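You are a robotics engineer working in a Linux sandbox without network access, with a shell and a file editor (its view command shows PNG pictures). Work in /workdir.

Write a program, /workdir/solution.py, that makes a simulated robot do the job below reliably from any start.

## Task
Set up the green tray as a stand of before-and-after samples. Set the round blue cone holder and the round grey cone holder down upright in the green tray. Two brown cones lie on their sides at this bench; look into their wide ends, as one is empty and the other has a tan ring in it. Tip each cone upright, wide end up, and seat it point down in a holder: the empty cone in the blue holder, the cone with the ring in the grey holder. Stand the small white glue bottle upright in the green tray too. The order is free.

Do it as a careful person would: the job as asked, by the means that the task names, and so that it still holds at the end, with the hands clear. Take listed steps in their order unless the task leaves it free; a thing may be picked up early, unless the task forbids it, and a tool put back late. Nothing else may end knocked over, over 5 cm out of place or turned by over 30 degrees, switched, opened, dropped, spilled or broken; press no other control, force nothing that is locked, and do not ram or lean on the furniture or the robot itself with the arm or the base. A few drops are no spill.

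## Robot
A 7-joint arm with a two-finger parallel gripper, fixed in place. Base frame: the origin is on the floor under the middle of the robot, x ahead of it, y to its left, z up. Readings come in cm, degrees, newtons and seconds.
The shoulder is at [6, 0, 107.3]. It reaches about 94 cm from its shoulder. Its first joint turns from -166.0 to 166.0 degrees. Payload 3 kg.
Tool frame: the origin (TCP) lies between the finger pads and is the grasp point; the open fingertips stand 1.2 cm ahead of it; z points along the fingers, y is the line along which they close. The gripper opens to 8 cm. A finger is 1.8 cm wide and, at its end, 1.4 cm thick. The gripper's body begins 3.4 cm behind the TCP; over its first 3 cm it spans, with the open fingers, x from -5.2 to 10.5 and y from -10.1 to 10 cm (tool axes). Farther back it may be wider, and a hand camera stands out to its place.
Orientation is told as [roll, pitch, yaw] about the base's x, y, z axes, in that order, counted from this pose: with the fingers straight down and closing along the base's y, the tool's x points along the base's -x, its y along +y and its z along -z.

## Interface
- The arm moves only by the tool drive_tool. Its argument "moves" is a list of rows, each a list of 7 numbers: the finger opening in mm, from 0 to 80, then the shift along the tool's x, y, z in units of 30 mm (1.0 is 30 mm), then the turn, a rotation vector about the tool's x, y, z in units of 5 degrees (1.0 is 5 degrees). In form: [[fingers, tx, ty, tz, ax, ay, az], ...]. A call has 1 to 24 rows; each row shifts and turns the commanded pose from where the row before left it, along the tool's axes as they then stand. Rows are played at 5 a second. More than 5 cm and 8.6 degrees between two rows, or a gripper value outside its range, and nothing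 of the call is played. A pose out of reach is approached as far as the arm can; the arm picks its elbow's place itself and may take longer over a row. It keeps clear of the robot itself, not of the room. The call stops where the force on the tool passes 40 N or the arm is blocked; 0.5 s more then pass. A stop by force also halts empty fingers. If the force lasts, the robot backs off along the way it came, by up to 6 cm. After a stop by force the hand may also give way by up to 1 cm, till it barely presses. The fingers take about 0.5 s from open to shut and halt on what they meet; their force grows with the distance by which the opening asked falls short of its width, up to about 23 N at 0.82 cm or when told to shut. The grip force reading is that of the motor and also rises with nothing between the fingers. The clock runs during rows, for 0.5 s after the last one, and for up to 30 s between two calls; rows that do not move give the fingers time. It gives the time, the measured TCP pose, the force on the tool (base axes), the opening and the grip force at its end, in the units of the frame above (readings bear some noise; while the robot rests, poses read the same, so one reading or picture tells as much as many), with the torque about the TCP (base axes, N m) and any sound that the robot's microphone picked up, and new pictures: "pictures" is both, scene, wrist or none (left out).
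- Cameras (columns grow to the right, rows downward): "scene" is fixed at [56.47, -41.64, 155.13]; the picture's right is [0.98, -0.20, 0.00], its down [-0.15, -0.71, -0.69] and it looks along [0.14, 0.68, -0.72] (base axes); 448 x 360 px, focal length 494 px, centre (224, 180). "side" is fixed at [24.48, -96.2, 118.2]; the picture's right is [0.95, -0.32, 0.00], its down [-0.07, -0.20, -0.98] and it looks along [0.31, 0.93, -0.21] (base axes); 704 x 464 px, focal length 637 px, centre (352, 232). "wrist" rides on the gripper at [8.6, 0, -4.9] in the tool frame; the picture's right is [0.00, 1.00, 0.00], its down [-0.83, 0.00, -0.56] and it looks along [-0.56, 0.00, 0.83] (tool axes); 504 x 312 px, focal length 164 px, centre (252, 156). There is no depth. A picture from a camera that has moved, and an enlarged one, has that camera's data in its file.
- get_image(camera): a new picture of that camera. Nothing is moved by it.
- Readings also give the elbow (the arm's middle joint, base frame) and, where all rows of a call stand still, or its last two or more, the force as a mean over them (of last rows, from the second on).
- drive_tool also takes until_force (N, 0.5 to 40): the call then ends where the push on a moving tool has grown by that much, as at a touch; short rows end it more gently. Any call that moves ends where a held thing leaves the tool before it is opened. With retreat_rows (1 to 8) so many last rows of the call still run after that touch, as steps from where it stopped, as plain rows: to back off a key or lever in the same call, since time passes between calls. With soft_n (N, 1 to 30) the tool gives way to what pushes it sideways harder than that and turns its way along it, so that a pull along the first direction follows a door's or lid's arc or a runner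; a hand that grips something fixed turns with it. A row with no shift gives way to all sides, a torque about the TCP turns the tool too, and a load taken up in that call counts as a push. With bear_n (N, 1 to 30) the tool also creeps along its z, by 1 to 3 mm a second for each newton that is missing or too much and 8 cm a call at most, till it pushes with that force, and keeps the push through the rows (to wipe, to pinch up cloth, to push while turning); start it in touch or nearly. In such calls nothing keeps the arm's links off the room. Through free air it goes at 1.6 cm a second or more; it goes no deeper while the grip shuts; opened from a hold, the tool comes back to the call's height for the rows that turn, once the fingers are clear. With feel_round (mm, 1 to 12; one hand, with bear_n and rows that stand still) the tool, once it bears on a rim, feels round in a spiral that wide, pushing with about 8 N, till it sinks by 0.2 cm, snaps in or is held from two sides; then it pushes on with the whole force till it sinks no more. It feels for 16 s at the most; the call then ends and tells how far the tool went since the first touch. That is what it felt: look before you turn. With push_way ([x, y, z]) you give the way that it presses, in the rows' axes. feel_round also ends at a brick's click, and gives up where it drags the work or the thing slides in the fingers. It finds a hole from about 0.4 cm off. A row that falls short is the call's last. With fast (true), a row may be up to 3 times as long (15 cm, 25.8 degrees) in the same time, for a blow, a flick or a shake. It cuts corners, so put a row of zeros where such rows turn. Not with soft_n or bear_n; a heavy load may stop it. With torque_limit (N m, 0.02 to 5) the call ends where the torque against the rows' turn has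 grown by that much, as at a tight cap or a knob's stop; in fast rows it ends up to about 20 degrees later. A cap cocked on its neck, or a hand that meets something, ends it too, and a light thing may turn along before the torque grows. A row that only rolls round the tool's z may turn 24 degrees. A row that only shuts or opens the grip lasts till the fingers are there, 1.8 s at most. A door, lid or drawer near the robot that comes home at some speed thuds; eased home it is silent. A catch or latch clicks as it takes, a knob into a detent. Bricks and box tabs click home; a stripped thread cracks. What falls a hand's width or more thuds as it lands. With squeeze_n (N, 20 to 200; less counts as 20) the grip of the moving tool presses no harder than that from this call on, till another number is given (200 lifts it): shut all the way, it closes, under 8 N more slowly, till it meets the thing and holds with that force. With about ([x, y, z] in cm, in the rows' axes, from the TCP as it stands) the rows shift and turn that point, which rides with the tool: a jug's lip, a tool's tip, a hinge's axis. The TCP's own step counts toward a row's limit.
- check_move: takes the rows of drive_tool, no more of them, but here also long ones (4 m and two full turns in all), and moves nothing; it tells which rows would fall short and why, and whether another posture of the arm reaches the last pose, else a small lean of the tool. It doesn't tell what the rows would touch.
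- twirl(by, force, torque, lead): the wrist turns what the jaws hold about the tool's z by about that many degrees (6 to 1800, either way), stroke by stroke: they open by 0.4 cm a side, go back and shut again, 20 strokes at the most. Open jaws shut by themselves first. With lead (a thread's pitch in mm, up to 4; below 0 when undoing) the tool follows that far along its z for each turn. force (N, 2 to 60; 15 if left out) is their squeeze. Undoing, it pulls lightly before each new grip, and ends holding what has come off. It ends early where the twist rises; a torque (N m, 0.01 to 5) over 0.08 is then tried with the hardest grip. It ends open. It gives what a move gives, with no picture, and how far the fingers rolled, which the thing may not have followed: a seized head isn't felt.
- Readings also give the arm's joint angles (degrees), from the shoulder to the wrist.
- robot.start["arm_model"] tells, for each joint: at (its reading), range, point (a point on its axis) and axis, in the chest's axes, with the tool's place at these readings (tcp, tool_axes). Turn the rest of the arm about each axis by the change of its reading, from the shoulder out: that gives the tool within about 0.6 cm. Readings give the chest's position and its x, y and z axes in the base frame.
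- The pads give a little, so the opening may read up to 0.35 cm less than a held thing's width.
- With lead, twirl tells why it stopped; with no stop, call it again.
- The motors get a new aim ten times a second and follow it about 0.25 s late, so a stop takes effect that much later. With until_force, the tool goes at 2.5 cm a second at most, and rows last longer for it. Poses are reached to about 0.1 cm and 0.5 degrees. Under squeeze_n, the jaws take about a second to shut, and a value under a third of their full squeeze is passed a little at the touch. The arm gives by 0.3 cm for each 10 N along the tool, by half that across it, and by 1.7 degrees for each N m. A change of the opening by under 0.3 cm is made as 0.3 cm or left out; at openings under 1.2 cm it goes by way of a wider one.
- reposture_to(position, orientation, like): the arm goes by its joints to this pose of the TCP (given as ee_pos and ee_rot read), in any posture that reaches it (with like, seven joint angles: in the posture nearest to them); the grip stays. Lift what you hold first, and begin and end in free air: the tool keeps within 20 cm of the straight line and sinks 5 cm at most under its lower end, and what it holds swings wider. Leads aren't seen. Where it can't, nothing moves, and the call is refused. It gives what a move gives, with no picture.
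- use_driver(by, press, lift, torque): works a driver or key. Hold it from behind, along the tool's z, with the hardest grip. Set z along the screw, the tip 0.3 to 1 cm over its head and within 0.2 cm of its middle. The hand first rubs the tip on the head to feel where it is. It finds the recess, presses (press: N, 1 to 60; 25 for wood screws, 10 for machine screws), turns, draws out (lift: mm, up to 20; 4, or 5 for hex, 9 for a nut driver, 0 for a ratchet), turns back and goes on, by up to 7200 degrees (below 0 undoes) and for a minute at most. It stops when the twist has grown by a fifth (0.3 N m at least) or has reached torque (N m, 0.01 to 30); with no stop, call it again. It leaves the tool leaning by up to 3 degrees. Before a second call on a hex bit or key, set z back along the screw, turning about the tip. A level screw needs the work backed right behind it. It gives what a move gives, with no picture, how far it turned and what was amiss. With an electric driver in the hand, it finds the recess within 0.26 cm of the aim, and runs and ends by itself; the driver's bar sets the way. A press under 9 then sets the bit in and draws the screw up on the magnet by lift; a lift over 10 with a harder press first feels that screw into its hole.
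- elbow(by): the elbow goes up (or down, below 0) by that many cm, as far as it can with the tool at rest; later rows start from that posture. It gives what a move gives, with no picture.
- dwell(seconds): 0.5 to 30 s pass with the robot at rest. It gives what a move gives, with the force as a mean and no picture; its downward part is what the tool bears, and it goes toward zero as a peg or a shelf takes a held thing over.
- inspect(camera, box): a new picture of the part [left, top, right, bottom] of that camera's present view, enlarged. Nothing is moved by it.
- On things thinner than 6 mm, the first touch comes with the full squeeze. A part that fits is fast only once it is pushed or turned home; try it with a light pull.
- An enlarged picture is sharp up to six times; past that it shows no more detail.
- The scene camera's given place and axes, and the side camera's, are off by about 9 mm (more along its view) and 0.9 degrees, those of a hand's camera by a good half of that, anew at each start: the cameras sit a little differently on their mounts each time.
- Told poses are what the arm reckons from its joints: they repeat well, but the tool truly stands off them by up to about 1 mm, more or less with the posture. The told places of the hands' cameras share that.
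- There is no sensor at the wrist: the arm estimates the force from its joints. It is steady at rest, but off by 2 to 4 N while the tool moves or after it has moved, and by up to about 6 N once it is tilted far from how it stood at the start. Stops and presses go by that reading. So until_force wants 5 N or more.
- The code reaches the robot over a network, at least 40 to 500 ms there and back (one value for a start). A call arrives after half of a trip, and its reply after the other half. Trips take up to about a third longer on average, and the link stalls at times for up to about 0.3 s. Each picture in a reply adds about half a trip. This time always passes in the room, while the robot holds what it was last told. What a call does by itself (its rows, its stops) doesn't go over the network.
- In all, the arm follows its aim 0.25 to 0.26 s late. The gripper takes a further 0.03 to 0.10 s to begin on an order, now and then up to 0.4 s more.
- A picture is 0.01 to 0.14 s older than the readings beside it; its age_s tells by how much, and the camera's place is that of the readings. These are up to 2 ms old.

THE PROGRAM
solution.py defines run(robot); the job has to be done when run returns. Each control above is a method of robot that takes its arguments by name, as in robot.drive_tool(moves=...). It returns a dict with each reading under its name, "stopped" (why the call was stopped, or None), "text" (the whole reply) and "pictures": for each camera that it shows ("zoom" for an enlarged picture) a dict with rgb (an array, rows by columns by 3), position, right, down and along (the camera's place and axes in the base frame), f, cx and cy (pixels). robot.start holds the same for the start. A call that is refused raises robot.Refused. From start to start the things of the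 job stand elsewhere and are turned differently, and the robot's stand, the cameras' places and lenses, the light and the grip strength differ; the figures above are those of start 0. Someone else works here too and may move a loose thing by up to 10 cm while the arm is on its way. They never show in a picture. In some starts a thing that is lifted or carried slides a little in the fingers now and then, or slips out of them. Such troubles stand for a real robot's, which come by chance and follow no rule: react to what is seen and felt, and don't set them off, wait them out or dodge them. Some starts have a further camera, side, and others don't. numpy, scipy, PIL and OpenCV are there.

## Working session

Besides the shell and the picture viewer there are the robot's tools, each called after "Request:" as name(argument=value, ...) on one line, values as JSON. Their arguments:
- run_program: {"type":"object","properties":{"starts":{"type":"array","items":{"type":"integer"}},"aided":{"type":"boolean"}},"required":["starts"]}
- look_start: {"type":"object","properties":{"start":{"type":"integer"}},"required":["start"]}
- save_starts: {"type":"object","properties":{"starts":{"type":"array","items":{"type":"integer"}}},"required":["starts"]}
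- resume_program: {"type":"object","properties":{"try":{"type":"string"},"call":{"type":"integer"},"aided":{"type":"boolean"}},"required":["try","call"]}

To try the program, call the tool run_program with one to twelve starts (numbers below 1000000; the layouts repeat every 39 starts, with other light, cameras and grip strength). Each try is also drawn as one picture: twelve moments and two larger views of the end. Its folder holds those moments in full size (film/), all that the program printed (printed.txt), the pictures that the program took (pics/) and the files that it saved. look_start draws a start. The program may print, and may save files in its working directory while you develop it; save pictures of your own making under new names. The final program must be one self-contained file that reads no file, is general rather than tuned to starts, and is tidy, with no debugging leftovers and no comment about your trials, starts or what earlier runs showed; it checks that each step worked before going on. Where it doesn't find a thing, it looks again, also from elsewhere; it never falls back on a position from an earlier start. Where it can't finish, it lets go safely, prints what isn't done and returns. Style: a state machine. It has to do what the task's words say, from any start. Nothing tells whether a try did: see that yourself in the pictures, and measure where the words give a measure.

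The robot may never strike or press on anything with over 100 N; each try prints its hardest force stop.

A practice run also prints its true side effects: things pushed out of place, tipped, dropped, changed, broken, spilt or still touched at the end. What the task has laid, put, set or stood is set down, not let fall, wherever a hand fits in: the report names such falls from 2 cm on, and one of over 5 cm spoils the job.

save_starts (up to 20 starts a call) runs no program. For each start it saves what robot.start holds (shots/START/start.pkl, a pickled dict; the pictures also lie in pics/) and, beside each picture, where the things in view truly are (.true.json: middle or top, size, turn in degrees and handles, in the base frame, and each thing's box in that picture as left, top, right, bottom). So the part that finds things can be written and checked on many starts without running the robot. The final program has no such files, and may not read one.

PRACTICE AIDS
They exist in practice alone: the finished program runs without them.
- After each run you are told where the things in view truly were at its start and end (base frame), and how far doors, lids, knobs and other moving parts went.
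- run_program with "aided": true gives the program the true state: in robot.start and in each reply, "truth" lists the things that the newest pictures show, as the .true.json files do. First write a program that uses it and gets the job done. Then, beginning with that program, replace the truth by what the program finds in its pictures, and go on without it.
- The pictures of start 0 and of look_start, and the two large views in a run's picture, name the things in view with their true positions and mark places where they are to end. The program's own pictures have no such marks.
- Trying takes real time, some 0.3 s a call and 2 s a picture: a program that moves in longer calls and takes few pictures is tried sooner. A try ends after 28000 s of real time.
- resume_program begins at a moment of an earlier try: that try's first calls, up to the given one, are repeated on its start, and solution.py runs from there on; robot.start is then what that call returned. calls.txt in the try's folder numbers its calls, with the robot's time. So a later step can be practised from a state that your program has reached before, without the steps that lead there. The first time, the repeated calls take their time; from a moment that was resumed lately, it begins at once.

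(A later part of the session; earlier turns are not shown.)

```bash
cd /workdir && cat src/c_find.py src/d_reach.py
```

```text
# ---------------------------------------------------------------- finding things

def resting(shape, tilt, turns, roll=0.0):
    """Poses of a shape tilted on the level z = 0, with its middle over the origin."""
    tilted = turn("x", tilt) @ turn("z", roll) @ shift(*-shape.middle)
    return turn("z", turns) @ shift(z=-shape.lowest(tilted)) @ tilted


ALL_ROUND = np.arange(0.0, 360.0, 10.0)
AS_FOUND = {HOLDER: resting(HOLDER, 0.0, [0.0, 20.0, 40.0]),
            CONE: resting(CONE, 90.0 - CONE_SLOPE, ALL_ROUND),
            BOTTLE: resting(BOTTLE, 0.0, [0.0, 45.0, 90.0, 135.0])}
TOPPLED = {HOLDER: resting(HOLDER, 105.0, ALL_ROUND),
           CONE: resting(CONE, 180.0, ALL_ROUND[:6]),
           BOTTLE: resting(BOTTLE, 90.0, ALL_ROUND)}


def bench_grid(step, z):
    """A square grid of points round the robot, as rows and columns."""
    ticks = np.arange(-110.0, 110.0, step)
    return np.stack(np.broadcast_arrays(ticks[:, None], ticks[None], z), -1)


def rough_tray(views):
    """The tray's pose from the largest green patch, or None if that is too small."""
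    points = bench_grid(1.0, BENCH_Z + TRAY_HEIGHT - 1.0)
    green = (mean_likeness(views, GREEN, points)[0] > 0.4) & (polar(points)[0] < 100)
    labels = ndimage.label(ndimage.binary_opening(ndimage.binary_closing(green), iterations=2))[0]
    areas = np.bincount(labels.ravel(), minlength=2)[1:]
    if areas.max() < TRAY_OUTER.prod():
        return None
    middle, sides, angle = cv2.minAreaRect(points[labels == areas.argmax() + 1][:, :2].astype(np.float32))
    return shift(*middle, BENCH_Z) @ turn("z", angle + 90.0 * (sides[0] > sides[1]))


def rough_poses(shape, colour, rests, views, tiles, floor):
    """The best matches of a shape's outline and colour, within square tiles of 6 cm."""
    offsets = box(*[np.arange(-3.0, 3.0, 0.4)] * 2, [0.0])
    height = apply(rests[0], shape.middle[None])[0] * UP
    core, surround = oval(0.12 * shape.radius, 0.0, corners=5), oval(1.1 * shape.radius, 0.0, corners=8)
    matches = []
    for tile in tiles:
        spots = tile + offsets
        spots[:, 2] = floor(spots)
        likeness = mean_likeness(views, colour, spots[:, None] + height + core)[0].mean(1)
        if shape in BORDER_COLOURS:
            likeness -= mean_likeness(views, colour, spots[:, None] + height + surround)[0].mean(1) ** 2
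        spots, likeness = spots[likeness > 0.4], likeness[likeness > 0.4]
        seeing = [view for view in views if view.frames(view.project(spots + height)).any()]
        for rest in rests if seeing else []:
            pose, edge, seen = shift(*spots[0]) @ rest, 0.0, 0.0
            for view in seeing:
                scale = view.scale(spots[0] + height)
                points, normals = outline(view, shape, pose, 0.7 * scale)
                pixels = view.project(apply(pose, points) + (spots - spots[0])[:, None])
                across = np.round(heading(normals) / 22.5).astype(int) % 8
                edges = view.edge_map(int(np.clip(0.28 * scale, 1, 4)))[(across, *view.cells(pixels))]
                framed = view.frames(pixels)
                edge, seen = edge + (edges * framed).mean(1), seen + framed.mean(1)
            score = edge / (seen + 0.3) * likeness ** 0.3
            matches.append((score.max(), shift(*spots[score.argmax()]) @ rest))
    return [pose for _, pose in sorted(matches, key=lambda match: -match[0])]


def colour_share(shape, colour, pose, views, blockers):
    """How much of what shows of a shape has its colour; a half if nothing shows."""
    inner = apply(pose, shape.middle + 0.6 * (shape.points[::4] - shape.middle))
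    likeness, count = mean_likeness(views, colour, inner, blockers)
    return likeness[count > 0].mean() if count.any() else 0.5


def search(shape, colour, rests, views, tiles, floor, blockers, tries=6):
    """Good fits of a shape at different places in the tiles, the best first."""
    tried, fits = [], []
    for pose in rough_poses(shape, colour, rests, views, tiles, floor):
        middle = apply(pose, shape.middle[None])
        if (sum(np.linalg.norm(middle - other) < 4.0 for other in tried) >= 2
                or any(other.gaps(there[None], middle)[0] < 1.0 for other, there in blockers)):
            continue
        tried.append(middle)
        fit = refine(shape, pose, views, blockers)
        fit.support *= min(1.0, 2.0 * colour_share(shape, colour, fit.pose, views, blockers))
        fits.append(fit)
        if len(tried) == tries:
            break
    distinct = []
    for fit in sorted(fits, key=lambda fit: -fit.support):
        middles = [apply(other.pose, shape.middle[None]) for other in (fit, *distinct)]
        if fit.share > 0.5 and all(np.linalg.norm(middles[0] - other) > 4.0 for other in middles[1:]):
            distinct.append(fit)
    return distinct


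def find_furniture(views, blockers):
    """Points round the tall wooden walls and the black bag that rise from the bench, a cell wide of them."""
    step, levels = 1.5, BENCH_Z + np.arange(0.5, 46.0, 1.5)

    def rise(colour, widest, least):
        """For each cell whose foot has the colour in all pictures, how many levels over it have it too."""
        feet = bench_grid(step, BENCH_Z + widest)
        taken = np.abs(polar(feet)[0] - 75.0) < 33.0
        shown = np.array([view.shows(feet[taken], blockers) for view in views])
        alike = np.array([view.likeness(colour, feet[taken]) > least for view in views])
        taken[taken] = (shown.sum(0) > 1) & (alike | ~shown).all(0)
        taken = ndimage.binary_opening(ndimage.binary_closing(taken), np.ones((3, 3)))
        columns = feet[taken][:, None] * (1 - UP) + np.maximum(levels, BENCH_Z + widest)[:, None] * UP
        likeness, count = mean_likeness(views, colour, columns)
        heights = np.zeros(taken.shape)
        heights[taken] = np.logical_and.accumulate((likeness > 0.45) | (count == 0), axis=1).sum(1)
        return heights

    wall = ndimage.binary_dilation(rise(WOOD, 0.5, 0.02) * step > 15.0, np.ones((3, 3)))
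    heights = np.where(wall, len(levels), np.minimum(rise(BLACK, 6.5, 0.15), BAG_HEIGHT / step))
    filled = np.arange(len(levels)) < heights[..., None]
    row, column, level = np.nonzero(filled & ~ndimage.binary_erosion(filled, border_value=1))
    return bench_grid(step, 0.0)[row, column] + levels[level, None] * UP


# ---------------------------------------------------------------- reach and clearance

SHOULDER = np.array([6.0, 0.0, 107.3])
UPPER_ARM, FOREARM, FOREARM_KINK = 32.66, 39.28, np.radians(12.1)
WRIST_BEHIND, WRIST_ASIDE = 20.7, 8.8           # the wrist's place from the TCP and the tool's axis
ROLLS = np.linspace(-203.0, 113.0, 56)          # readings of the last joint that are tried
ARM_BALLS = np.array([[0, -0.5], [0, 4], [0, 8], [9, 7], [18, 4], [27, 0]])  # up the forearm, leftward
ARM_RADIUS = 5.3


def polar(points):
    """Distance and bearing from the shoulder, seen from above."""
    away = points - SHOULDER
    return np.hypot(away[..., 0], away[..., 1]), heading(away)


def from_polar(radius, bearing, z):
    return shift(SHOULDER[0] + radius * np.cos(np.radians(bearing)),
                 SHOULDER[1] + radius * np.sin(np.radians(bearing)), z)


def excess(value, start, width):
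    """A cost that is nil up to start and has grown to one a width later."""
    return (np.maximum(value - start, 0.0) / width) ** 2


class Postures:
    """The easiest arm posture for each tool pose. Its strain is infinite out of reach."""

    def __init__(self, tools):
        x, y, z, tcp = (tools[:, None, :3, k].astype(np.float32) for k in range(4))
        roll = np.radians(ROLLS, dtype=np.float32)[:, None]
        outward = np.sin(roll) * y - np.cos(roll) * x
        hinge = np.cross(outward, z)
        wrist = tcp - WRIST_BEHIND * z - WRIST_ASIDE * outward - SHOULDER.astype(np.float32)
        span = np.sqrt(dot(wrist, wrist))
        along = wrist / span[..., None]
        left = unit(np.cross(UP.astype(np.float32), along))
        up = np.cross(along, left)
        cosine = (span ** 2 + FOREARM ** 2 - UPPER_ARM ** 2) / (2 * span * FOREARM)
        bend = np.arccos(np.clip(cosine, -1, 1)) + FOREARM_KINK

        # The elbow swings out of the upright plane till the forearm is square to the wrist's hinge.
        a, b = dot(up, hinge), dot(left, hinge)
        ratio = dot(along, hinge) / np.tan(bend) / np.maximum(np.hypot(a, b), 1e-6)
        middle = np.arctan2(b, a)
        swing = middle - np.sign(middle) * np.arccos(np.clip(ratio, -1, 1))
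        cos, sin = np.cos(swing)[..., None], np.sin(swing)[..., None]
        up, left = cos * up + sin * left, cos * left - sin * up
        forearm = np.cos(bend)[..., None] * along - np.sin(bend)[..., None] * up
        spin = np.degrees(np.arccos(np.clip(dot(left, hinge), -1, 1)))
        flex = np.degrees(np.arctan2(dot(np.cross(forearm, z), hinge), dot(forearm, z)))
        swing = np.abs(np.degrees(swing))

        strain = ((swing / 20) ** 2 + (spin / 80) ** 2 + excess(-flex, 12, 12) + excess(span, 70.0, 1.5)
                  + excess(np.abs(ROLLS + 45), 0, 300) + excess(np.abs(ROLLS + 45), 140, 18))
        strain[(span > UPPER_ARM + FOREARM - 0.1) | (np.abs(ratio) > 1) | (swing > 70)
               | (spin > 155) | (flex < -32)] = np.inf
        row, best = np.arange(len(tools))[:, None], strain.argmin(1)[:, None]
        self.strain, self.roll = strain.min(1), ROLLS[best[:, 0]]

        # The arm picks its own posture, so the balls cover those near the easiest as well.
        near = np.clip(best + np.array([-12, -6, 0, 6, 12]), 0, len(ROLLS) - 1)
        near = np.where(np.isfinite(strain[row, near]), near, best)
        wrist, forearm, hinge = (vectors[row, near][:, :, None] for vectors in (wrist, forearm, hinge))
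        balls = SHOULDER + wrist - ARM_BALLS[:, :1] * forearm + ARM_BALLS[:, 1:] * hinge
        self.balls = balls.reshape(len(tools), near.shape[1] * len(ARM_BALLS), 3)


def flips(rolls):
    """How often the easiest posture jumps along a series of poses."""
    return np.sum(np.abs(np.diff(rolls, axis=0)) > 50.0, axis=0)


def arm_gaps(balls, points):
    """The least distance from the wrist and the forearm to the points."""
    distances = KDTree(points).query(balls, distance_upper_bound=ARM_RADIUS + HORIZON)[0]
    return np.minimum(distances.min(-1) - ARM_RADIUS, HORIZON)


def crowding(gaps, least=0.5, ample=2.5):
    """The cost of passing close to something."""
    return np.where(gaps < least, np.inf, 4.0 * excess(-gaps, -ample, ample - least))


class Stances:
    """Tool poses that the hand comes in to along its fingers, and what they cost."""

    def __init__(self, tools, floor, fixed, cost=0.0):
        self.tools, flat = tools, tools.reshape(-1, 4, 4)
        cost = (cost + crowding(HAND.lowest(tools) - floor, 0.25, 1.0)).ravel()
        index = np.flatnonzero(np.isfinite(cost))
        postures = Postures(flat[index])
        reached = postures.strain < 6.0
        cost[index] += np.where(reached, postures.strain + excess(postures.strain, 2.0, 1.2), np.inf)
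        self.index, self.balls = index[reached], postures.balls[reached]
        self.roll = np.zeros(tools.shape[:-2])
        self.roll.flat[index] = postures.roll

        # The hand has to come in and to rise from there without the wrist flipping over.
        backed = Postures(flat[self.index] @ shift(z=-HOVER))
        raised = Postures(shift(z=7.0) @ flat[self.index])
        rolls = np.array([backed.roll, postures.roll[reached], raised.roll])
        cost[self.index] += 0.3 * (backed.strain + np.minimum(raised.strain, 8.0)) + 3.0 * flips(rolls)
        self.cost = cost.reshape(tools.shape[:-2]) + self.crowding(fixed)
        usable = np.isfinite(self.cost.ravel()[self.index])
        self.index, self.balls = self.index[usable], self.balls[usable]

    def crowding(self, points):
        """What each pose costs more if there are such points to keep clear of."""
        cost = np.zeros(self.tools.shape[:-2], np.float32)
        if len(self.index) and len(points):
            gaps = HAND_ON_ITS_WAY_IN.gaps(self.tools.reshape(-1, 4, 4)[self.index], points)
            cost.flat[self.index] = crowding(np.minimum(gaps, arm_gaps(self.balls, points)))
        return cost


# ---------------------------------------------------------------- routes

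def swing_and_twist(pose):
    """A pose's lean (a rotation vector in its own axes) and then its turn about the vertical."""
    swing = unit(np.cross(pose[2, :3], UP)) * lean(pose)
    return swing, heading((pose @ twist(-swing))[:3, 0])


def straight(a, b, step=3.0):
    """Tool poses on the short way from a to b, without a."""
    distance, angle = difference(a, b)
    if distance + angle < 1e-6:
        return np.empty((0, 4, 4))
    share = np.linspace(0.0, 1.0, int(max(distance / step, angle / 6.0)) + 2)[1:, None]
    rotvec = Rotation.from_matrix(a[:3, :3].T @ b[:3, :3]).as_rotvec(degrees=True)
    return shift(*(share * (b - a)[:3, 3]).T) @ a @ twist(share * rotvec)


def sweep(a, b, frame, roll_change):
    """Tool poses from a to b round the shoulder, such that a frame in the hand leans evenly."""
    ends = []
    for pose in (a @ frame, b @ frame):
        swing, spin = swing_and_twist(pose)
        ends.append(np.array([*polar(pose[:3, 3]), pose[2, 3], spin, *swing]))
    change = ends[1] - ends[0]
    change[3] = wrap(change[3], change[1] - roll_change)
    count = max(np.linalg.norm([change[0], np.radians(change[1]) * ends[0][0], change[2]]) / 2.5,
                np.linalg.norm(change[3:]) / 6.0)
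    values = ends[0] + np.linspace(0.0, 1.0, int(count) + 2)[1:, None] * change
    return from_polar(*values.T[:3]) @ turn("z", values[:, 3]) @ twist(values[:, 4:]) @ inverse(frame)


def passing_cost(gaps, least=0.5):
    """The cost of the gaps of each part along a route. A part may only be in a tight spot while it
    leaves the start or enters the goal, and not tighter than it is there."""
    def leaving(gaps):
        return np.logical_and.accumulate((gaps < least) & (gaps > gaps[:, :1] - 0.3), axis=1)

    excused = leaving(gaps) | leaving(gaps[:, ::-1])[:, ::-1]
    return crowding(np.where(excused, least, gaps).min(0), least).sum()


def routes(start, roll, goal, points, load=None, held=FINGERS_DOWN):
    """Ways from one tool pose to another, the best first: up, round the shoulder and down.

    A load is a shape at the pose `held` in the hand; it is carried as low as is safe, and
    never by a way on which the wrist would have to flip over.
    """
    def raised(tool, height, reach):
        place = (tool @ held)[:3, 3]
        radius, bearing = polar(place)
        there = from_polar(min(radius, reach), bearing, max(place[2], BENCH_Z + height))
        return shift(z=there[2, 3] - place[2]) @ tool, shift(*(there[:3, 3] - place)) @ tool

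    roll_change = Postures(goal[None]).roll[0] - roll
    found = {}
    heights = (1.0, 3.5, 7.0, 9.5, 13.5, 18.0) if load else (12.0, 17.0, 22.0, 28.0)
    for height, reach in itertools.product(heights, (100.0, 74.0, 64.0)):
        (up, drawn_in), (above, near) = raised(start, height, reach), raised(goal, height, reach)
        way = np.vstack([start[None], straight(start, up), straight(up, drawn_in),
                         sweep(drawn_in, near, held, roll_change), straight(near, above), straight(above, goal)])
        key, postures = way.round(2).tobytes(), Postures(way)
        jumps = flips(postures.roll[np.isfinite(postures.strain)])
        if key in found or np.isinf(postures.strain[2:]).any() or (load and jumps):
            continue
        gaps = [HAND.gaps(way, points), HAND.lowest(way) - BENCH_Z + 1.0, arm_gaps(postures.balls, points)]
        if load:
            gaps += [load.gaps(way @ held, points) + 0.3, 5.0 * (load.lowest(way @ held) - BENCH_Z) + 1.0]
        cost = passing_cost(np.array(gaps)) + np.minimum(postures.strain, 8.0).mean()
        if np.isfinite(cost):
            found[key] = (cost + 2.0 * jumps + 0.02 * len(way) + 0.1 * height, way[1:])
    return [way for _, way in sorted(found.values(), key=lambda entry: entry[0])]


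def viewpoints(target, direction, mount, points, distance=14.0):
    """Tool poses whose camera looks at a target from about a direction, the best first."""
    bearing, tilt, spin = grid(np.arange(0.0, 360.0, 30.0), [0.0, 15.0, 30.0], np.arange(0.0, 360.0, 30.0))
    tools = (shift(*target) @ turn("z", bearing) @ turn("y", -tilt) @ FINGERS_DOWN @ turn("z", spin)
             @ shift(2.0, 0.0, -distance))[(tilt > 0) | (bearing == 0)]
    off = np.degrees(np.arccos(np.clip(unit((tools @ mount)[:, :3, 3] - target) @ unit(direction), -1, 1)))
    cost = Stances(tools, BENCH_Z + 4.0, points, (off / 20) ** 2 + (180.0 - lean(tools)) / 40).cost
    return tools[np.argsort(cost)[:np.isfinite(cost).sum()]]
```

```bash
cd /workdir && cat src/e_plan.py src/f_arm.py
```

```text
# ---------------------------------------------------------------- grips

@dataclass
class Grips:
    """Tool poses in a thing's frame, by kind and by copy. The copies of one kind differ by a
    turn about the thing's axis that makes no difference to where it is set down."""
    poses: np.ndarray
    turns: np.ndarray       # of the copies
    cost: np.ndarray
    firm: np.ndarray        # good enough for more than a short, low shift


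def clear_grips(shape, poses, cost, firm, copy_turns):
    poses = turn("z", copy_turns) @ poses[:, None]
    way_in = [HAND_BODY.gaps(poses.reshape(-1, 4, 4) @ shift(z=-back), shape.points) for back in (0, 2, 4)]
    cost = cost[:, None] + 0.3 * crowding(np.min(way_in, 0), 0.25, 1.0).reshape(poses.shape[:2])
    usable = np.isfinite(cost).any(1)
    return Grips(poses[usable], copy_turns, cost[usable], firm[usable])


def side_grips(shape, flats, stances, turns, copy_turns):
    """Grips square across a thing's axis, best on its flats. A stance is the tool's tilt from that
    axis, the TCP's height, and how far the TCP stays short of the axis."""
    stance, bearing, flip = grid(np.arange(len(stances)), turns, [0.0, 180.0])
    tilt, height, short = np.array(stances)[stance].T
    poses = (turn("z", bearing) @ shift(-short, 0.0, height) @ turn("y", -tilt)
             @ FINGERS_DOWN @ turn("z", flip))
    shallow = np.maximum(short - PAD_MIDDLE, 0.0)
    cost = 0.01 * tilt + 5.0 * shallow + excess(height, 5.0, 2.0)
    grips = clear_grips(shape, poses, cost, shallow < 0.1, copy_turns)
    askew = np.radians(heading(grips.poses[..., :3, 1]) - 90.0)
    grips.cost += 0.8 * np.sin(askew * flats / 2) ** 2
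    return grips


def rim_grips():
    """Grips on two opposite flats of a cone, with the pads astride the rim of its mouth."""
    tilt, flip = grid([24.0, 32.0, 40.0, 48.0, 55.0, 62.0, 71.0], [0.0, 180.0])
    poses = (shift(-1.05, 0.0, CONE_LENGTH - 0.1) @ turn("y", -tilt) @ FINGERS_DOWN
             @ turn("z", flip) @ shift(z=-PAD_MIDDLE))
    return clear_grips(CONE, poses, ((tilt - 40.0) / 25.0) ** 2, tilt > 0, np.arange(6) * 60.0)


GRIP_WIDTHS = {HOLDER: (4.0, 6.6), CONE: (5.6, 7.6), BOTTLE: (0.8, 3.9)}     # openings that mean a hold


@cache
def grips_for(shape):
    if shape is CONE:
        return rim_grips()
    if shape is HOLDER:
        stances = [(0, 3.7, 0.0), (12, 3.7, 0.05), (24, 3.9, 0.1), (34, 4.1, 0.2), (44, 4.3, 0.3),
                   (55, 4.0, 0.3), (75, 3.5, 0.3), (95, 3.3, 0.3)]
        stances += itertools.product((34, 42, 50), (4.9,), (0.5, 0.8, 1.05))
        return side_grips(HOLDER, 6, stances, np.arange(4) * 15.0, np.arange(6) * 60.0)
    stances = [*itertools.product((32, 40, 48, 56), (3.6, 4.3), (0.2,)), (68, 4.2, 0.2), (90, 3.0, 0.35),
               *itertools.product((36, 44, 52), (4.6,), (0.5, 0.8)),
               *itertools.product((26, 38, 50), (7.5,), (0.2, 0.6))]        # the last ones take the cap
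    return side_grips(BOTTLE, 2, stances, [0.0], np.arange(24) * 15.0)


# ---------------------------------------------------------------- the job

SHAPES = {"green tray": TRAY, "grey holder": HOLDER, "blue holder": HOLDER, "glue bottle": BOTTLE,
          "ring cone": CONE, "empty cone": CONE, "first cone": CONE, "second cone": CONE}
COLOURS = {"green tray": GREEN, "grey holder": GREY, "blue holder": BLUE, "glue bottle": WHITE,
           **{name: BROWN for name, shape in SHAPES.items() if shape is CONE}}
SEATS = {"ring cone": "grey holder", "empty cone": "blue holder"}
JOBS = ("grey holder", "ring cone", "blue holder", "empty cone", "glue bottle")
SPOTS = box([-5.6, 0.0, 5.6], [-8.2, 0.0, 8.2], [TRAY_FLOOR])
LIFT = 1.0
REGRIP_COST, UNDONE_COST = 4.0, 100.0
EASY_REACH = 86.0                       # from the shoulder, seen from above
HOOK_DEPTH = 1.8                        # of a cone's point in the holder that it tows


class Scene:
    """Where the things of the job are, and the points of the furniture round them."""

    def __init__(self):
        self.poses = {}
        self.furniture = np.empty((0, 3))
        self.bench = np.empty((0, 2))       # points known to lie on the bench
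        self.failures = []                  # tool poses that did not work out
        self.fallen = set()                 # things that have slipped and not been set down since

    def doubt(self, tools):
        """What tool poses cost more for being like those that failed."""
        cost = np.zeros(tools.shape[:-2])
        for failed in self.failures:
            local = inverse(failed) @ tools
            cost += 4.0 * ((np.linalg.norm(local[..., :3, 3], axis=-1) < 2.0)
                           & (np.trace(local, axis1=-2, axis2=-1) > 3.85))
        return cost

    def things(self, *without):
        return [(SHAPES[name], pose) for name, pose in self.poses.items() if name not in without]

    def middle(self, name):
        return apply(self.poses[name], SHAPES[name].middle[None])[0]

    def points(self, *without):
        return np.vstack([self.furniture] + [apply(pose, shape.points) for shape, pose in self.things(*without)])

    def in_tray(self, points):
        local = apply(inverse(self.poses["green tray"]), points)
        return np.all(np.abs(local[..., :2]) < TRAY_INNER + 0.5, -1)

    def floor(self, points):
        return BENCH_Z + TRAY_FLOOR * self.in_tray(points)

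    def spots(self):
        """Places for upright things in the tray, each turned to face the shoulder."""
        points = apply(self.poses["green tray"], SPOTS)
        return shift(*points.T) @ turn("z", polar(points)[1])

    def free_places(self, name):
        """Some poses on free bench for a thing to rest as it does now, and their costs."""
        shape, pose, middle = SHAPES[name], self.poses[name], self.middle(name)
        edges = ConvexHull(self.bench).equations
        spots = middle + box(*[np.arange(-30.0, 30.1, 3.0)] * 2, [0.0])
        inside = -(spots[:, :2] @ edges[:, :2].T + edges[:, 2]).max(1)
        spots = spots[(inside > 0.5 * shape.radius) & ~self.in_tray(spots)]
        turns = [0.0] if lean(pose) < 10 else np.arange(-150.0, 181.0, 30.0)
        spot, angle = grid(np.arange(len(spots)), turns)
        places = (shift(*spots[spot].T) @ turn("z", angle) @ shift(*-middle)
                  @ shift(z=BENCH_Z - shape.lowest(pose)) @ pose)
        cost = (crowding(shape.gaps(places, self.points(name)), 1.5, 3.0) + excess(polar(spots[spot])[0], 76.0, 5.0)
                + 0.08 * np.linalg.norm(spots[spot] - middle, axis=1))
        order = np.argsort(cost)[:min(14 * len(turns), np.isfinite(cost).sum())]
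        return places[order], cost[order]

    def at_rest(self, name, pose):
        """Where a thing comes to rest on the bench or the tray's floor if it is let go at a pose."""
        shape = SHAPES[name]
        if shape is not CONE and lean(pose) < 20:
            pose = pose @ twist(-swing_and_twist(pose)[0])
        return shift(z=self.floor(pose[None, :3, 3])[0] - shape.lowest(pose)) @ pose

    def is_covered(self, name):
        """Whether this is a holder with its cone in it."""
        return any(holder == name and self.is_done(cone) for cone, holder in SEATS.items())

    def is_done(self, name):
        pose = self.poses.get(name)
        if pose is None or name in self.fallen:
            return False
        if name not in SEATS:
            foot = pose[None, :3, 3]
            return bool(self.in_tray(foot)[0] and lean(pose) < 4 and foot[0, 2] < self.floor(foot)[0] + 0.5)
        if not self.is_done(SEATS[name]):
            return False
        point = (inverse(self.poses[SEATS[name]]) @ pose)[:3, 3]
        return bool(np.hypot(*point[:2]) < 1.0 and point[2] < CONE_SEAT + 0.8 and lean(pose) < 7)


@dataclass
class Move:
    """Take a thing with a grip (the tool in its frame) and set it down at a goal."""
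    name: str
    origin: np.ndarray
    grip: np.ndarray
    goal: np.ndarray
    final: bool             # the goal is in the tray, not a place to grip the thing anew
    pull: np.ndarray = None     # for a cone that is to hook its holder at the goal and tow it this way

    @property
    def over_goal(self):
        """The tool's pose before it lowers the thing; an upright cone has to clear its holder."""
        seating = self.name in SEATS and lean(self.goal) < 30
        return shift(z=HOLDER_HEIGHT + 1.0 if seating else 1.5) @ self.goal @ self.grip

    def back(self):
        """The move that puts the thing back where it was."""
        return Move(self.name, self.origin, self.grip, self.origin, False)


class Options:
    """The ways to pick one thing up and to set it down at any of some targets."""

    def __init__(self, scene, name, targets, fixed, final=True):
        self.scene, self.name, self.targets, self.grips = scene, name, targets, grips_for(SHAPES[name])
        self.final, pose = final, scene.poses[name]
        tools = pose @ self.grips.poses
        self.picks = Stances(tools, scene.floor(pose[None, :3, 3]), fixed, self.grips.cost + scene.doubt(tools))
        tools = targets[:, None, None] @ self.grips.poses
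        cost = np.where(self.grips.firm | (not final), 0.0, np.inf)[:, None] + scene.doubt(tools)
        self.places = Stances(tools, scene.floor(targets[:, :3, 3])[:, None, None], fixed, cost)

    def crowding(self, other, pose):
        """What the picks and the places cost more with another thing at that pose."""
        points = apply(pose, SHAPES[other].points)
        places = self.places.crowding(points)
        if other != SEATS.get(self.name):
            places += crowding(SHAPES[self.name].gaps(self.targets, points), 0.8, 3.0)[:, None, None]
        return self.picks.crowding(points), places

    def best_move(self, picks, places):
        """The cheapest pair of a pick and a place that has a route between them."""
        rolling = np.abs(self.picks.roll[:, :, None] - self.places.roll[:, :, None])
        cost = picks[:, :, None] + places[:, :, None] + 0.008 * rolling
        points = self.scene.points(self.name)
        for _ in range(6):
            target, kind, pick, place = np.unravel_index(cost.argmin(), cost.shape)
            if np.isinf(cost[target, kind, pick, place]):
                break
            grip = self.grips.poses[kind, pick]
            goal = self.places.tools[target, kind, place] @ inverse(grip)
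            move = Move(self.name, self.scene.poses[self.name], grip, goal, self.final)
            if routes(shift(z=LIFT) @ self.picks.tools[kind, pick], self.picks.roll[kind, pick],
                      move.over_goal, points, SHAPES[self.name], inverse(grip)):
                return move
            cost += 1.0 * ((np.abs(self.picks.roll - self.picks.roll[kind, pick]) < 45)[:, :, None]
                           & (np.abs(self.places.roll - self.places.roll[target, kind, place]) < 45)[:, :, None])
            cost[target, kind, pick, place] = np.inf
        return None


class Planner:
    """Finds the order, the spots in the tray and the grips that leave the most room throughout."""

    def __init__(self, scene, given_up=()):
        self.scene = scene
        self.names = [name for name in JOBS if name in scene.poses]
        self.open = [name for name in self.names if not scene.is_done(name)
                     and all(n in scene.poses and n not in given_up for n in (name, SEATS.get(name, name)))]
        fixed = scene.points(*self.open)

        # A thing's place 0 is where it is; a cone's place n + 1 is the seat in its holder's place n.
        self.places, self.options = {}, {}
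        for name in self.names:
            targets = np.empty((0, 4, 4))
            if name in self.open:
                targets = self.places[SEATS[name]] @ shift(z=CONE_SEAT) if name in SEATS else scene.spots()
                self.options[name] = Options(scene, name, targets, fixed)
            self.places[name] = np.vstack([scene.poses[name][None], targets])
        self.struck = set()     # things with their targets, or with None for a shift, that have no route
        self.crowding, self.least_cost = cache(self.crowding), cache(self.least_cost)

    def crowding(self, name, other, place):
        return self.options[name].crowding(other, self.places[other][place])

    def costs(self, name, state):
        """The costs of picks and places, with each thing at the place that the state gives."""
        picks, places = self.options[name].picks.cost, self.options[name].places.cost
        for other, place in zip(self.names, state):
            if other != name:
                more = self.crowding(name, other, place)
                picks, places = picks + more[0], places + more[1]
        return picks, places

    def steps(self, state):
        """Each possible next step: the cost to the job's end, the thing, its target, and if it goes direct."""
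        at = dict(zip(self.names, state))
        waiting = [name for name in self.open if at[name] == 0]
        for name in waiting:
            if SEATS.get(name) in waiting:
                continue
            picks, places = self.costs(name, state)
            direct = (picks.min(1) + places.min(2)).min(1)
            regripped = picks.min() + REGRIP_COST + places.min((1, 2))
            for target in [at[SEATS[name]]] if name in SEATS else range(len(direct)):
                if np.isfinite(regripped[target]):
                    rest = self.least_cost(tuple({**at, name: target + 1}.values()))
                    if (name, target) not in self.struck:
                        yield direct[target] + rest, name, target, True
                    if (name, None) not in self.struck:
                        yield regripped[target] + rest, name, target, False

    def least_cost(self, state):
        waiting = sum(name in self.open and place == 0 for name, place in zip(self.names, state))
        return min([UNDONE_COST * waiting] + [step[0] for step in self.steps(state)])

    def next_move(self):
        """The first move of the cheapest plan. A step with no route is struck out, and the plan is made anew."""
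        state = (0,) * len(self.names)
        for cone, holder in SEATS.items():
            if cone in self.open and holder in self.open and np.isinf(self.options[holder].picks.cost.min()):
                move = self.tow_move(cone, holder, self.costs(cone, state)[0])
                if move:
                    return move
        for _ in range(20):
            cost, name, target, direct = min(self.steps(state), default=(np.inf, None, None, None))
            if np.isinf(cost):
                break
            picks, places = self.costs(name, state)
            if direct:
                only = np.where(np.arange(len(places)) == target, 0.0, np.inf)[:, None, None]
                move = self.options[name].best_move(picks, places + only)
            else:
                move = self.shift_move(name, places[target].min(1))
            if move:
                return move
            self.struck.add((name, target if direct else None))
            self.least_cost.cache_clear()
        return None

    def shift_move(self, name, onward):
        """Set a thing down on free bench, where it can be gripped well for the way on."""
        targets, cost = self.scene.free_places(name)
        if not len(targets):
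            return None
        options = Options(self.scene, name, targets, self.scene.points(name), final=False)
        places = options.places.cost
        cost = cost + ((places + options.grips.cost).min(2) + onward).min(1)
        return options.best_move(options.picks.cost, places + cost[:, None, None])

    def tow_move(self, cone, holder, picks):
        """Hook a holder that is out of reach with the point of its cone, to draw it nearer."""
        pose = self.scene.poses[holder]
        radius, bearing = polar(pose[:3, 3])
        if radius < EASY_REACH + 2.0 or lean(pose) > 10.0:
            return None
        slant, spin = grid([0.0, 7.0, 14.0, 21.0, 28.0], [-20.0, 0.0, 20.0])
        hooks = (from_polar(radius, bearing, BENCH_Z + HOLDER_HEIGHT - HOOK_DEPTH)
                 @ turn("z", bearing) @ turn("y", -slant) @ turn("z", spin))
        options = Options(self.scene, cone, hooks, self.scene.points(cone), final=False)
        move = options.best_move(picks, options.places.cost + (slant[:, None, None] / 10.0) ** 2)
        for aside in (0.0, 2.0, -2.0, 4.0, -4.0) if move else ():
            way = straight(np.eye(4), from_polar(EASY_REACH, bearing + aside, pose[2, 3]) @ shift(*-pose[:3, 3]))
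            if (HOLDER.gaps(way @ pose, self.scene.points(holder)).min() > 1.0
                    and HAND.gaps(way @ move.goal @ move.grip, self.scene.points(cone, holder)).min() > 1.0):
                return replace(move, pull=way[-1])
        return None


def set_downs(scene, move):
    """Ways to set down a thing that is in the hand: as planned if that still fits, else at
    another good place, else back where it was."""
    name, shape = move.name, SHAPES[move.name]
    places = move.goal[None]
    if move.final and name in SEATS:
        places = scene.poses[SEATS[name]][None] @ shift(z=CONE_SEAT) if scene.is_done(SEATS[name]) else places[:0]
    elif move.final:
        places = scene.spots()
    elif move.pull is not None:
        places = shift(*(scene.poses[SEATS[name]] - move.goal)[:2, 3]) @ places
    turns = grips_for(shape).turns if move.final else [0.0]
    moves = [replace(move, goal=goal) for place in places for goal in place @ turn("z", turns)]
    cost = [np.dot(difference(other.goal, move.goal), [0.4, 0.03]) for other in moves]
    moves, cost = moves + [move.back()], np.array(cost + [20.0])
    goals = np.array([other.goal for other in moves])
    tools = goals @ move.grip
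    cost += crowding(shape.gaps(goals, scene.points(name, SEATS.get(name))), 0.4, 2.0) + scene.doubt(tools)
    cost = Stances(tools, scene.floor(goals[:, :3, 3]), scene.points(name), cost).cost
    return [moves[k] for k in np.argsort(cost) if np.isfinite(cost[k])]


# ---------------------------------------------------------------- the arm

FELL_SHORT = "the arm fell short"


class Arm:
    """Moves the tool along lists of poses and keeps the latest readings."""
    ROWS = 24

    def __init__(self, robot):
        self.robot = robot
        self.ordered = FULL_OPENING
        self.note(robot.start)

    def note(self, reply):
        roll, pitch, yaw = reply["ee_rot"]
        self.pose = (shift(*reply["ee_pos"]) @ turn("z", yaw) @ turn("y", pitch) @ turn("x", roll)
                     @ FINGERS_DOWN)
        self.opening, self.joints = reply["opening"], reply["joint angles"]
        self.roll = self.joints[6] + self.joints[4] * np.cos(np.radians(self.joints[5]))
        return reply["stopped"]

    def rows(self, way):
        steps = inverse(np.vstack([self.pose[None], way[:-1]])) @ way
        turns = Rotation.from_matrix(steps[:, :3, :3]).as_rotvec(degrees=True)
        return np.column_stack([np.full(len(way), 10 * self.ordered), steps[:, :3, 3] / 3, turns / 5]).tolist()

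    def is_at(self, goal, distance=0.5, angle=2.0):
        return bool(np.all(np.less(difference(self.pose, goal), (distance, angle))))

    def follow(self, way, **options):
        """Drive through the poses and come to rest. Tells why the arm stopped early, if it did."""
        way = np.vstack([way, way[-1:], way[-1:]])
        while len(way):
            way = np.vstack([straight(self.pose, way[0], 4.0)[:-1], way])
            stopped = self.note(self.robot.drive_tool(moves=self.rows(way[:self.ROWS]), **options))
            if stopped:
                return stopped
            if not self.is_at(way[:self.ROWS][-1], 3.0, 12.0):
                return FELL_SHORT
            way = way[self.ROWS:]
        return None

    def move_to(self, goal, step=1.5, **options):
        return self.follow(np.vstack([straight(self.pose, goal, step)[:-1], goal[None]]), **options)

    def reaches(self, way):
        """Whether the arm can follow the poses, going by their first stretch and by a sample of them all."""
        parts = [way[:self.ROWS]]
        if len(way) > self.ROWS:
            parts.append(way[np.linspace(0, len(way) - 1, self.ROWS).astype(int)])
        try:
            return all("every row is in reach" in self.robot.check_move(moves=self.rows(part))["text"]
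                       for part in parts)
        except self.robot.Refused:
            return False

    def travel(self, goal, points, *load):
        """Go to a pose by a route that keeps clear of the points. Tells whether the arm got there.
        If a joint comes to its end on the way, the arm goes back the way it came."""
        if self.is_at(goal):
            return True
        start, way = self.pose, next(filter(self.reaches, routes(self.pose, self.roll, goal, points, *load)[:8]), None)
        if way is None:
            return False
        stopped = self.follow(way)
        if stopped == FELL_SHORT:
            got_to = np.argmin([np.dot(difference(self.pose, pose), [1.0, 0.3]) for pose in way])
            self.follow(np.vstack([way[:got_to][::-1], start[None]]))
        return not stopped and self.is_at(goal, 1.0, 4.0)

    def is_twisted(self):
        """Whether the upper arm or the wrist has rolled over, which leaves the joints little room."""
        return abs(self.joints[2]) > 100.0 or (abs(self.joints[4]) > 100.0 and self.joints[5] < 10.0)

    def untwist(self, goal):
        """Go to a pose by the joints, and take the plain posture there. This needs free air all round."""
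        plain = [polar(goal[:3, 3])[1], 20.0, 0.0, 95.0, 0.0, 65.0, Postures(goal[None]).roll[0]]
        angles = Rotation.from_matrix((goal @ inverse(FINGERS_DOWN))[:3, :3]).as_euler("xyz", degrees=True)
        self.note(self.robot.reposture_to(position=goal[:3, 3].tolist(), orientation=angles.tolist(),
                                          like=np.array(plain).tolist()))

    def set_fingers(self, opening):
        self.ordered = opening
        self.note(self.robot.drive_tool(moves=self.rows(np.array([self.pose] * 3))))
```

```bash
cd /workdir && cat src/g_eyes.py
```

```text
# ---------------------------------------------------------------- the hand camera

Sight = Enum("Sight", "SAME MOVED HIDDEN GONE")
CONVINCING = {TRAY: 0.5, HOLDER: 0.58, CONE: 0.66, BOTTLE: 0.55}    # outline support that counts as found
LOOKALIKE_TURNS = {TRAY: [0.0], HOLDER: [0.0, 20.0, -20.0], CONE: [0.0], BOTTLE: [0.0, 36.0, -36.0, 72.0, -72.0]}
MIDDLE_PART = np.array([0.18, 0.083, 0.82, 0.724])                  # of the picture, clear of the fingers


def tiles_round(point, reach):
    tiles = bench_grid(6.0, BENCH_Z).reshape(-1, 3)
    return tiles[(np.linalg.norm((tiles - point)[:, :2], axis=1) < reach) & (np.abs(polar(tiles)[0] - 72) < 31)]


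WHOLE_BENCH = tiles_round(SHOULDER, np.inf)


class Eyes:
    """Takes the hand camera's pictures and keeps the scene in step with them."""

    def __init__(self, robot, arm, scene):
        self.robot, self.arm, self.scene = robot, arm, scene
        self.mount = inverse(arm.pose) @ View(robot.start["pictures"]["wrist"]).told
        self.error = np.zeros(6)        # of the camera's told place on the hand
        self.cast = np.zeros(3)         # of its colours
        self.hunches = {}               # where each thing seemed to be in the last search for it

    def look(self, enlarged=False):
        pictures = [self.robot.get_image(camera="wrist")["pictures"]["wrist"]]
        if enlarged:
            part = (MIDDLE_PART * np.tile(pictures[0]["rgb"].shape[1::-1], 2)).round().astype(int).tolist()
            pictures.append(self.robot.inspect(camera="wrist", box=part)["pictures"]["zoom"])
        views = [View(picture, self.mount, self.arm.opening) for picture in pictures]
        for view in views:
            view.camera = view.told @ small_motion(self.error)
            view.take_off(self.cast)
        return views

    def balance(self, views, bench):
        """Measure the colour cast at points that are mostly bare bench, and take it off the pictures."""
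        cast = np.median(np.vstack([view.colours_at(bench) for view in views]), axis=0) - BARE_BENCH
        self.cast += cast
        for view in views:
            view.take_off(cast)

    def calibrate(self, views, spans):
        self.error, poses = calibrate(views, self.scene.things(), self.error, spans)
        self.scene.poses.update(zip(list(self.scene.poses), poses))

    def find(self, name, views, tiles, doubt=0.0, toppled=False):
        """Search the tiles for a thing, and note its pose if it is there beyond the doubt."""
        shape, others = SHAPES[name], self.scene.things(name)
        sharp = sum(view.frames(view.project(tiles)) & (view.scale(tiles) > 2.4) for view in views)
        fits = [fit for rests in [AS_FOUND[shape]] + toppled * [TOPPLED[shape]] for fit in
                search(shape, COLOURS[name], rests, views, tiles[sharp >= len(views) / 3.5], self.scene.floor, others)]
        fits.sort(key=lambda fit: -fit.support)
        self.hunches[name] = [fit.pose[:3, 3] for fit in fits if fit.support > 0.3]
        if fits and toppled and len(views) > 1:
            leaning = refine(shape, fits[0].pose, views, others, ASKEW, spans=(1.5, 1.0, 0.5, 0.25))
            if fits[0].support + 0.15 < leaning.support < 2.5 * fits[0].support:
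                fits[0] = leaning
        if not fits or fits[0].support < CONVINCING[shape] + doubt:
            return False
        self.scene.poses[name] = fits[0].pose
        return True

    def track(self, name, views, closely=False):
        """Check that a thing is where it was. If it is looked at closely, its pose is measured
        anew, and it is searched for round there if need be."""
        scene, shape = self.scene, SHAPES[name]
        pose, middle, others = scene.poses[name], scene.middle(name), scene.things(name)
        if min(np.linalg.norm(view.camera[:3, 3] - middle) for view in views) > 40.0:
            return Sight.HIDDEN
        unmoved = refine(shape, pose, views, others, IN_PLACE, spans=(0.35, 0.25))
        if unmoved.share < (0.25 if closely or shape is TRAY else 0.6):
            return Sight.HIDDEN
        if not closely and self.support(name, unmoved, views) > CONVINCING[shape] - 0.25:
            return Sight.SAME
        freedom = IN_SEAT if shape is CONE and lean(pose) < 30 else ON_BENCH
        fits = [refine(shape, start, views, others, freedom) for start in pose @ turn("z", LOOKALIKE_TURNS[shape])]
        best = max(fits + [replace(unmoved, support=unmoved.support - 0.03)], key=lambda fit: fit.support)
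        if self.support(name, best, views) > CONVINCING[shape] - 0.1:
            scene.poses[name] = best.pose if closely else pose
        elif shape is TRAY or not closely or not self.find(name, views, tiles_round(middle, 14.0), doubt=0.08):
            return Sight.GONE
        if not closely and np.linalg.norm(apply(best.pose, shape.middle[None])[0] - middle) > 1.5:
            return Sight.GONE
        return Sight.MOVED if np.linalg.norm(scene.middle(name) - middle) > 1.0 else Sight.SAME

    def support(self, name, fit, views):
        share = colour_share(SHAPES[name], COLOURS[name], fit.pose, views, self.scene.things(name))
        return fit.support * min(1.0, 0.4 + 2.0 * share)

    def grip_now(self, name, grip, views):
        """The grip as the pictures show it, if the thing has slid in the fingers."""
        shape, tool, others = SHAPES[name], views[0].tool, self.scene.things(name)
        unmoved, slid = 0.0, []
        for spin in turn("z", LOOKALIKE_TURNS[shape]):
            start = tool @ inverse(grip) @ spin
            unmoved = max(unmoved, refine(shape, start, views, others, 0.1 * IN_FINGERS[shape], tool, (0.35, 0.25)).support)
            fit = refine(shape, start, views, others, IN_FINGERS[shape], tool, (1.2, 0.7, 0.35, 0.2))
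            slid.append(replace(fit, pose=fit.pose @ inverse(spin)))
        fit = max(slid, key=lambda fit: fit.support)
        return inverse(fit.pose) @ tool if fit.support > max(CONVINCING[shape] - 0.1, unmoved + 0.1) else grip

    def ring_evidence(self, name, views):
        """How light and how little red a cone's mouth is, or None if it doesn't show.
        It is above zero for the tan ring and below zero for the dark brown inside."""
        view, pose = views[0], self.scene.poses[name]
        mouth = apply(pose, oval(2.1, CONE_LENGTH - 0.2))
        colours = view.colours_at(mouth, self.scene.things(name))
        if len(colours) < 0.7 * len(mouth) or unit(view.camera[:3, 3] - mouth.mean(0)) @ pose[:3, 2] < 0.5:
            return None
        brightness, redness, _ = np.median(colours, axis=0)
        return brightness - 2.0 * redness - 2.2
```

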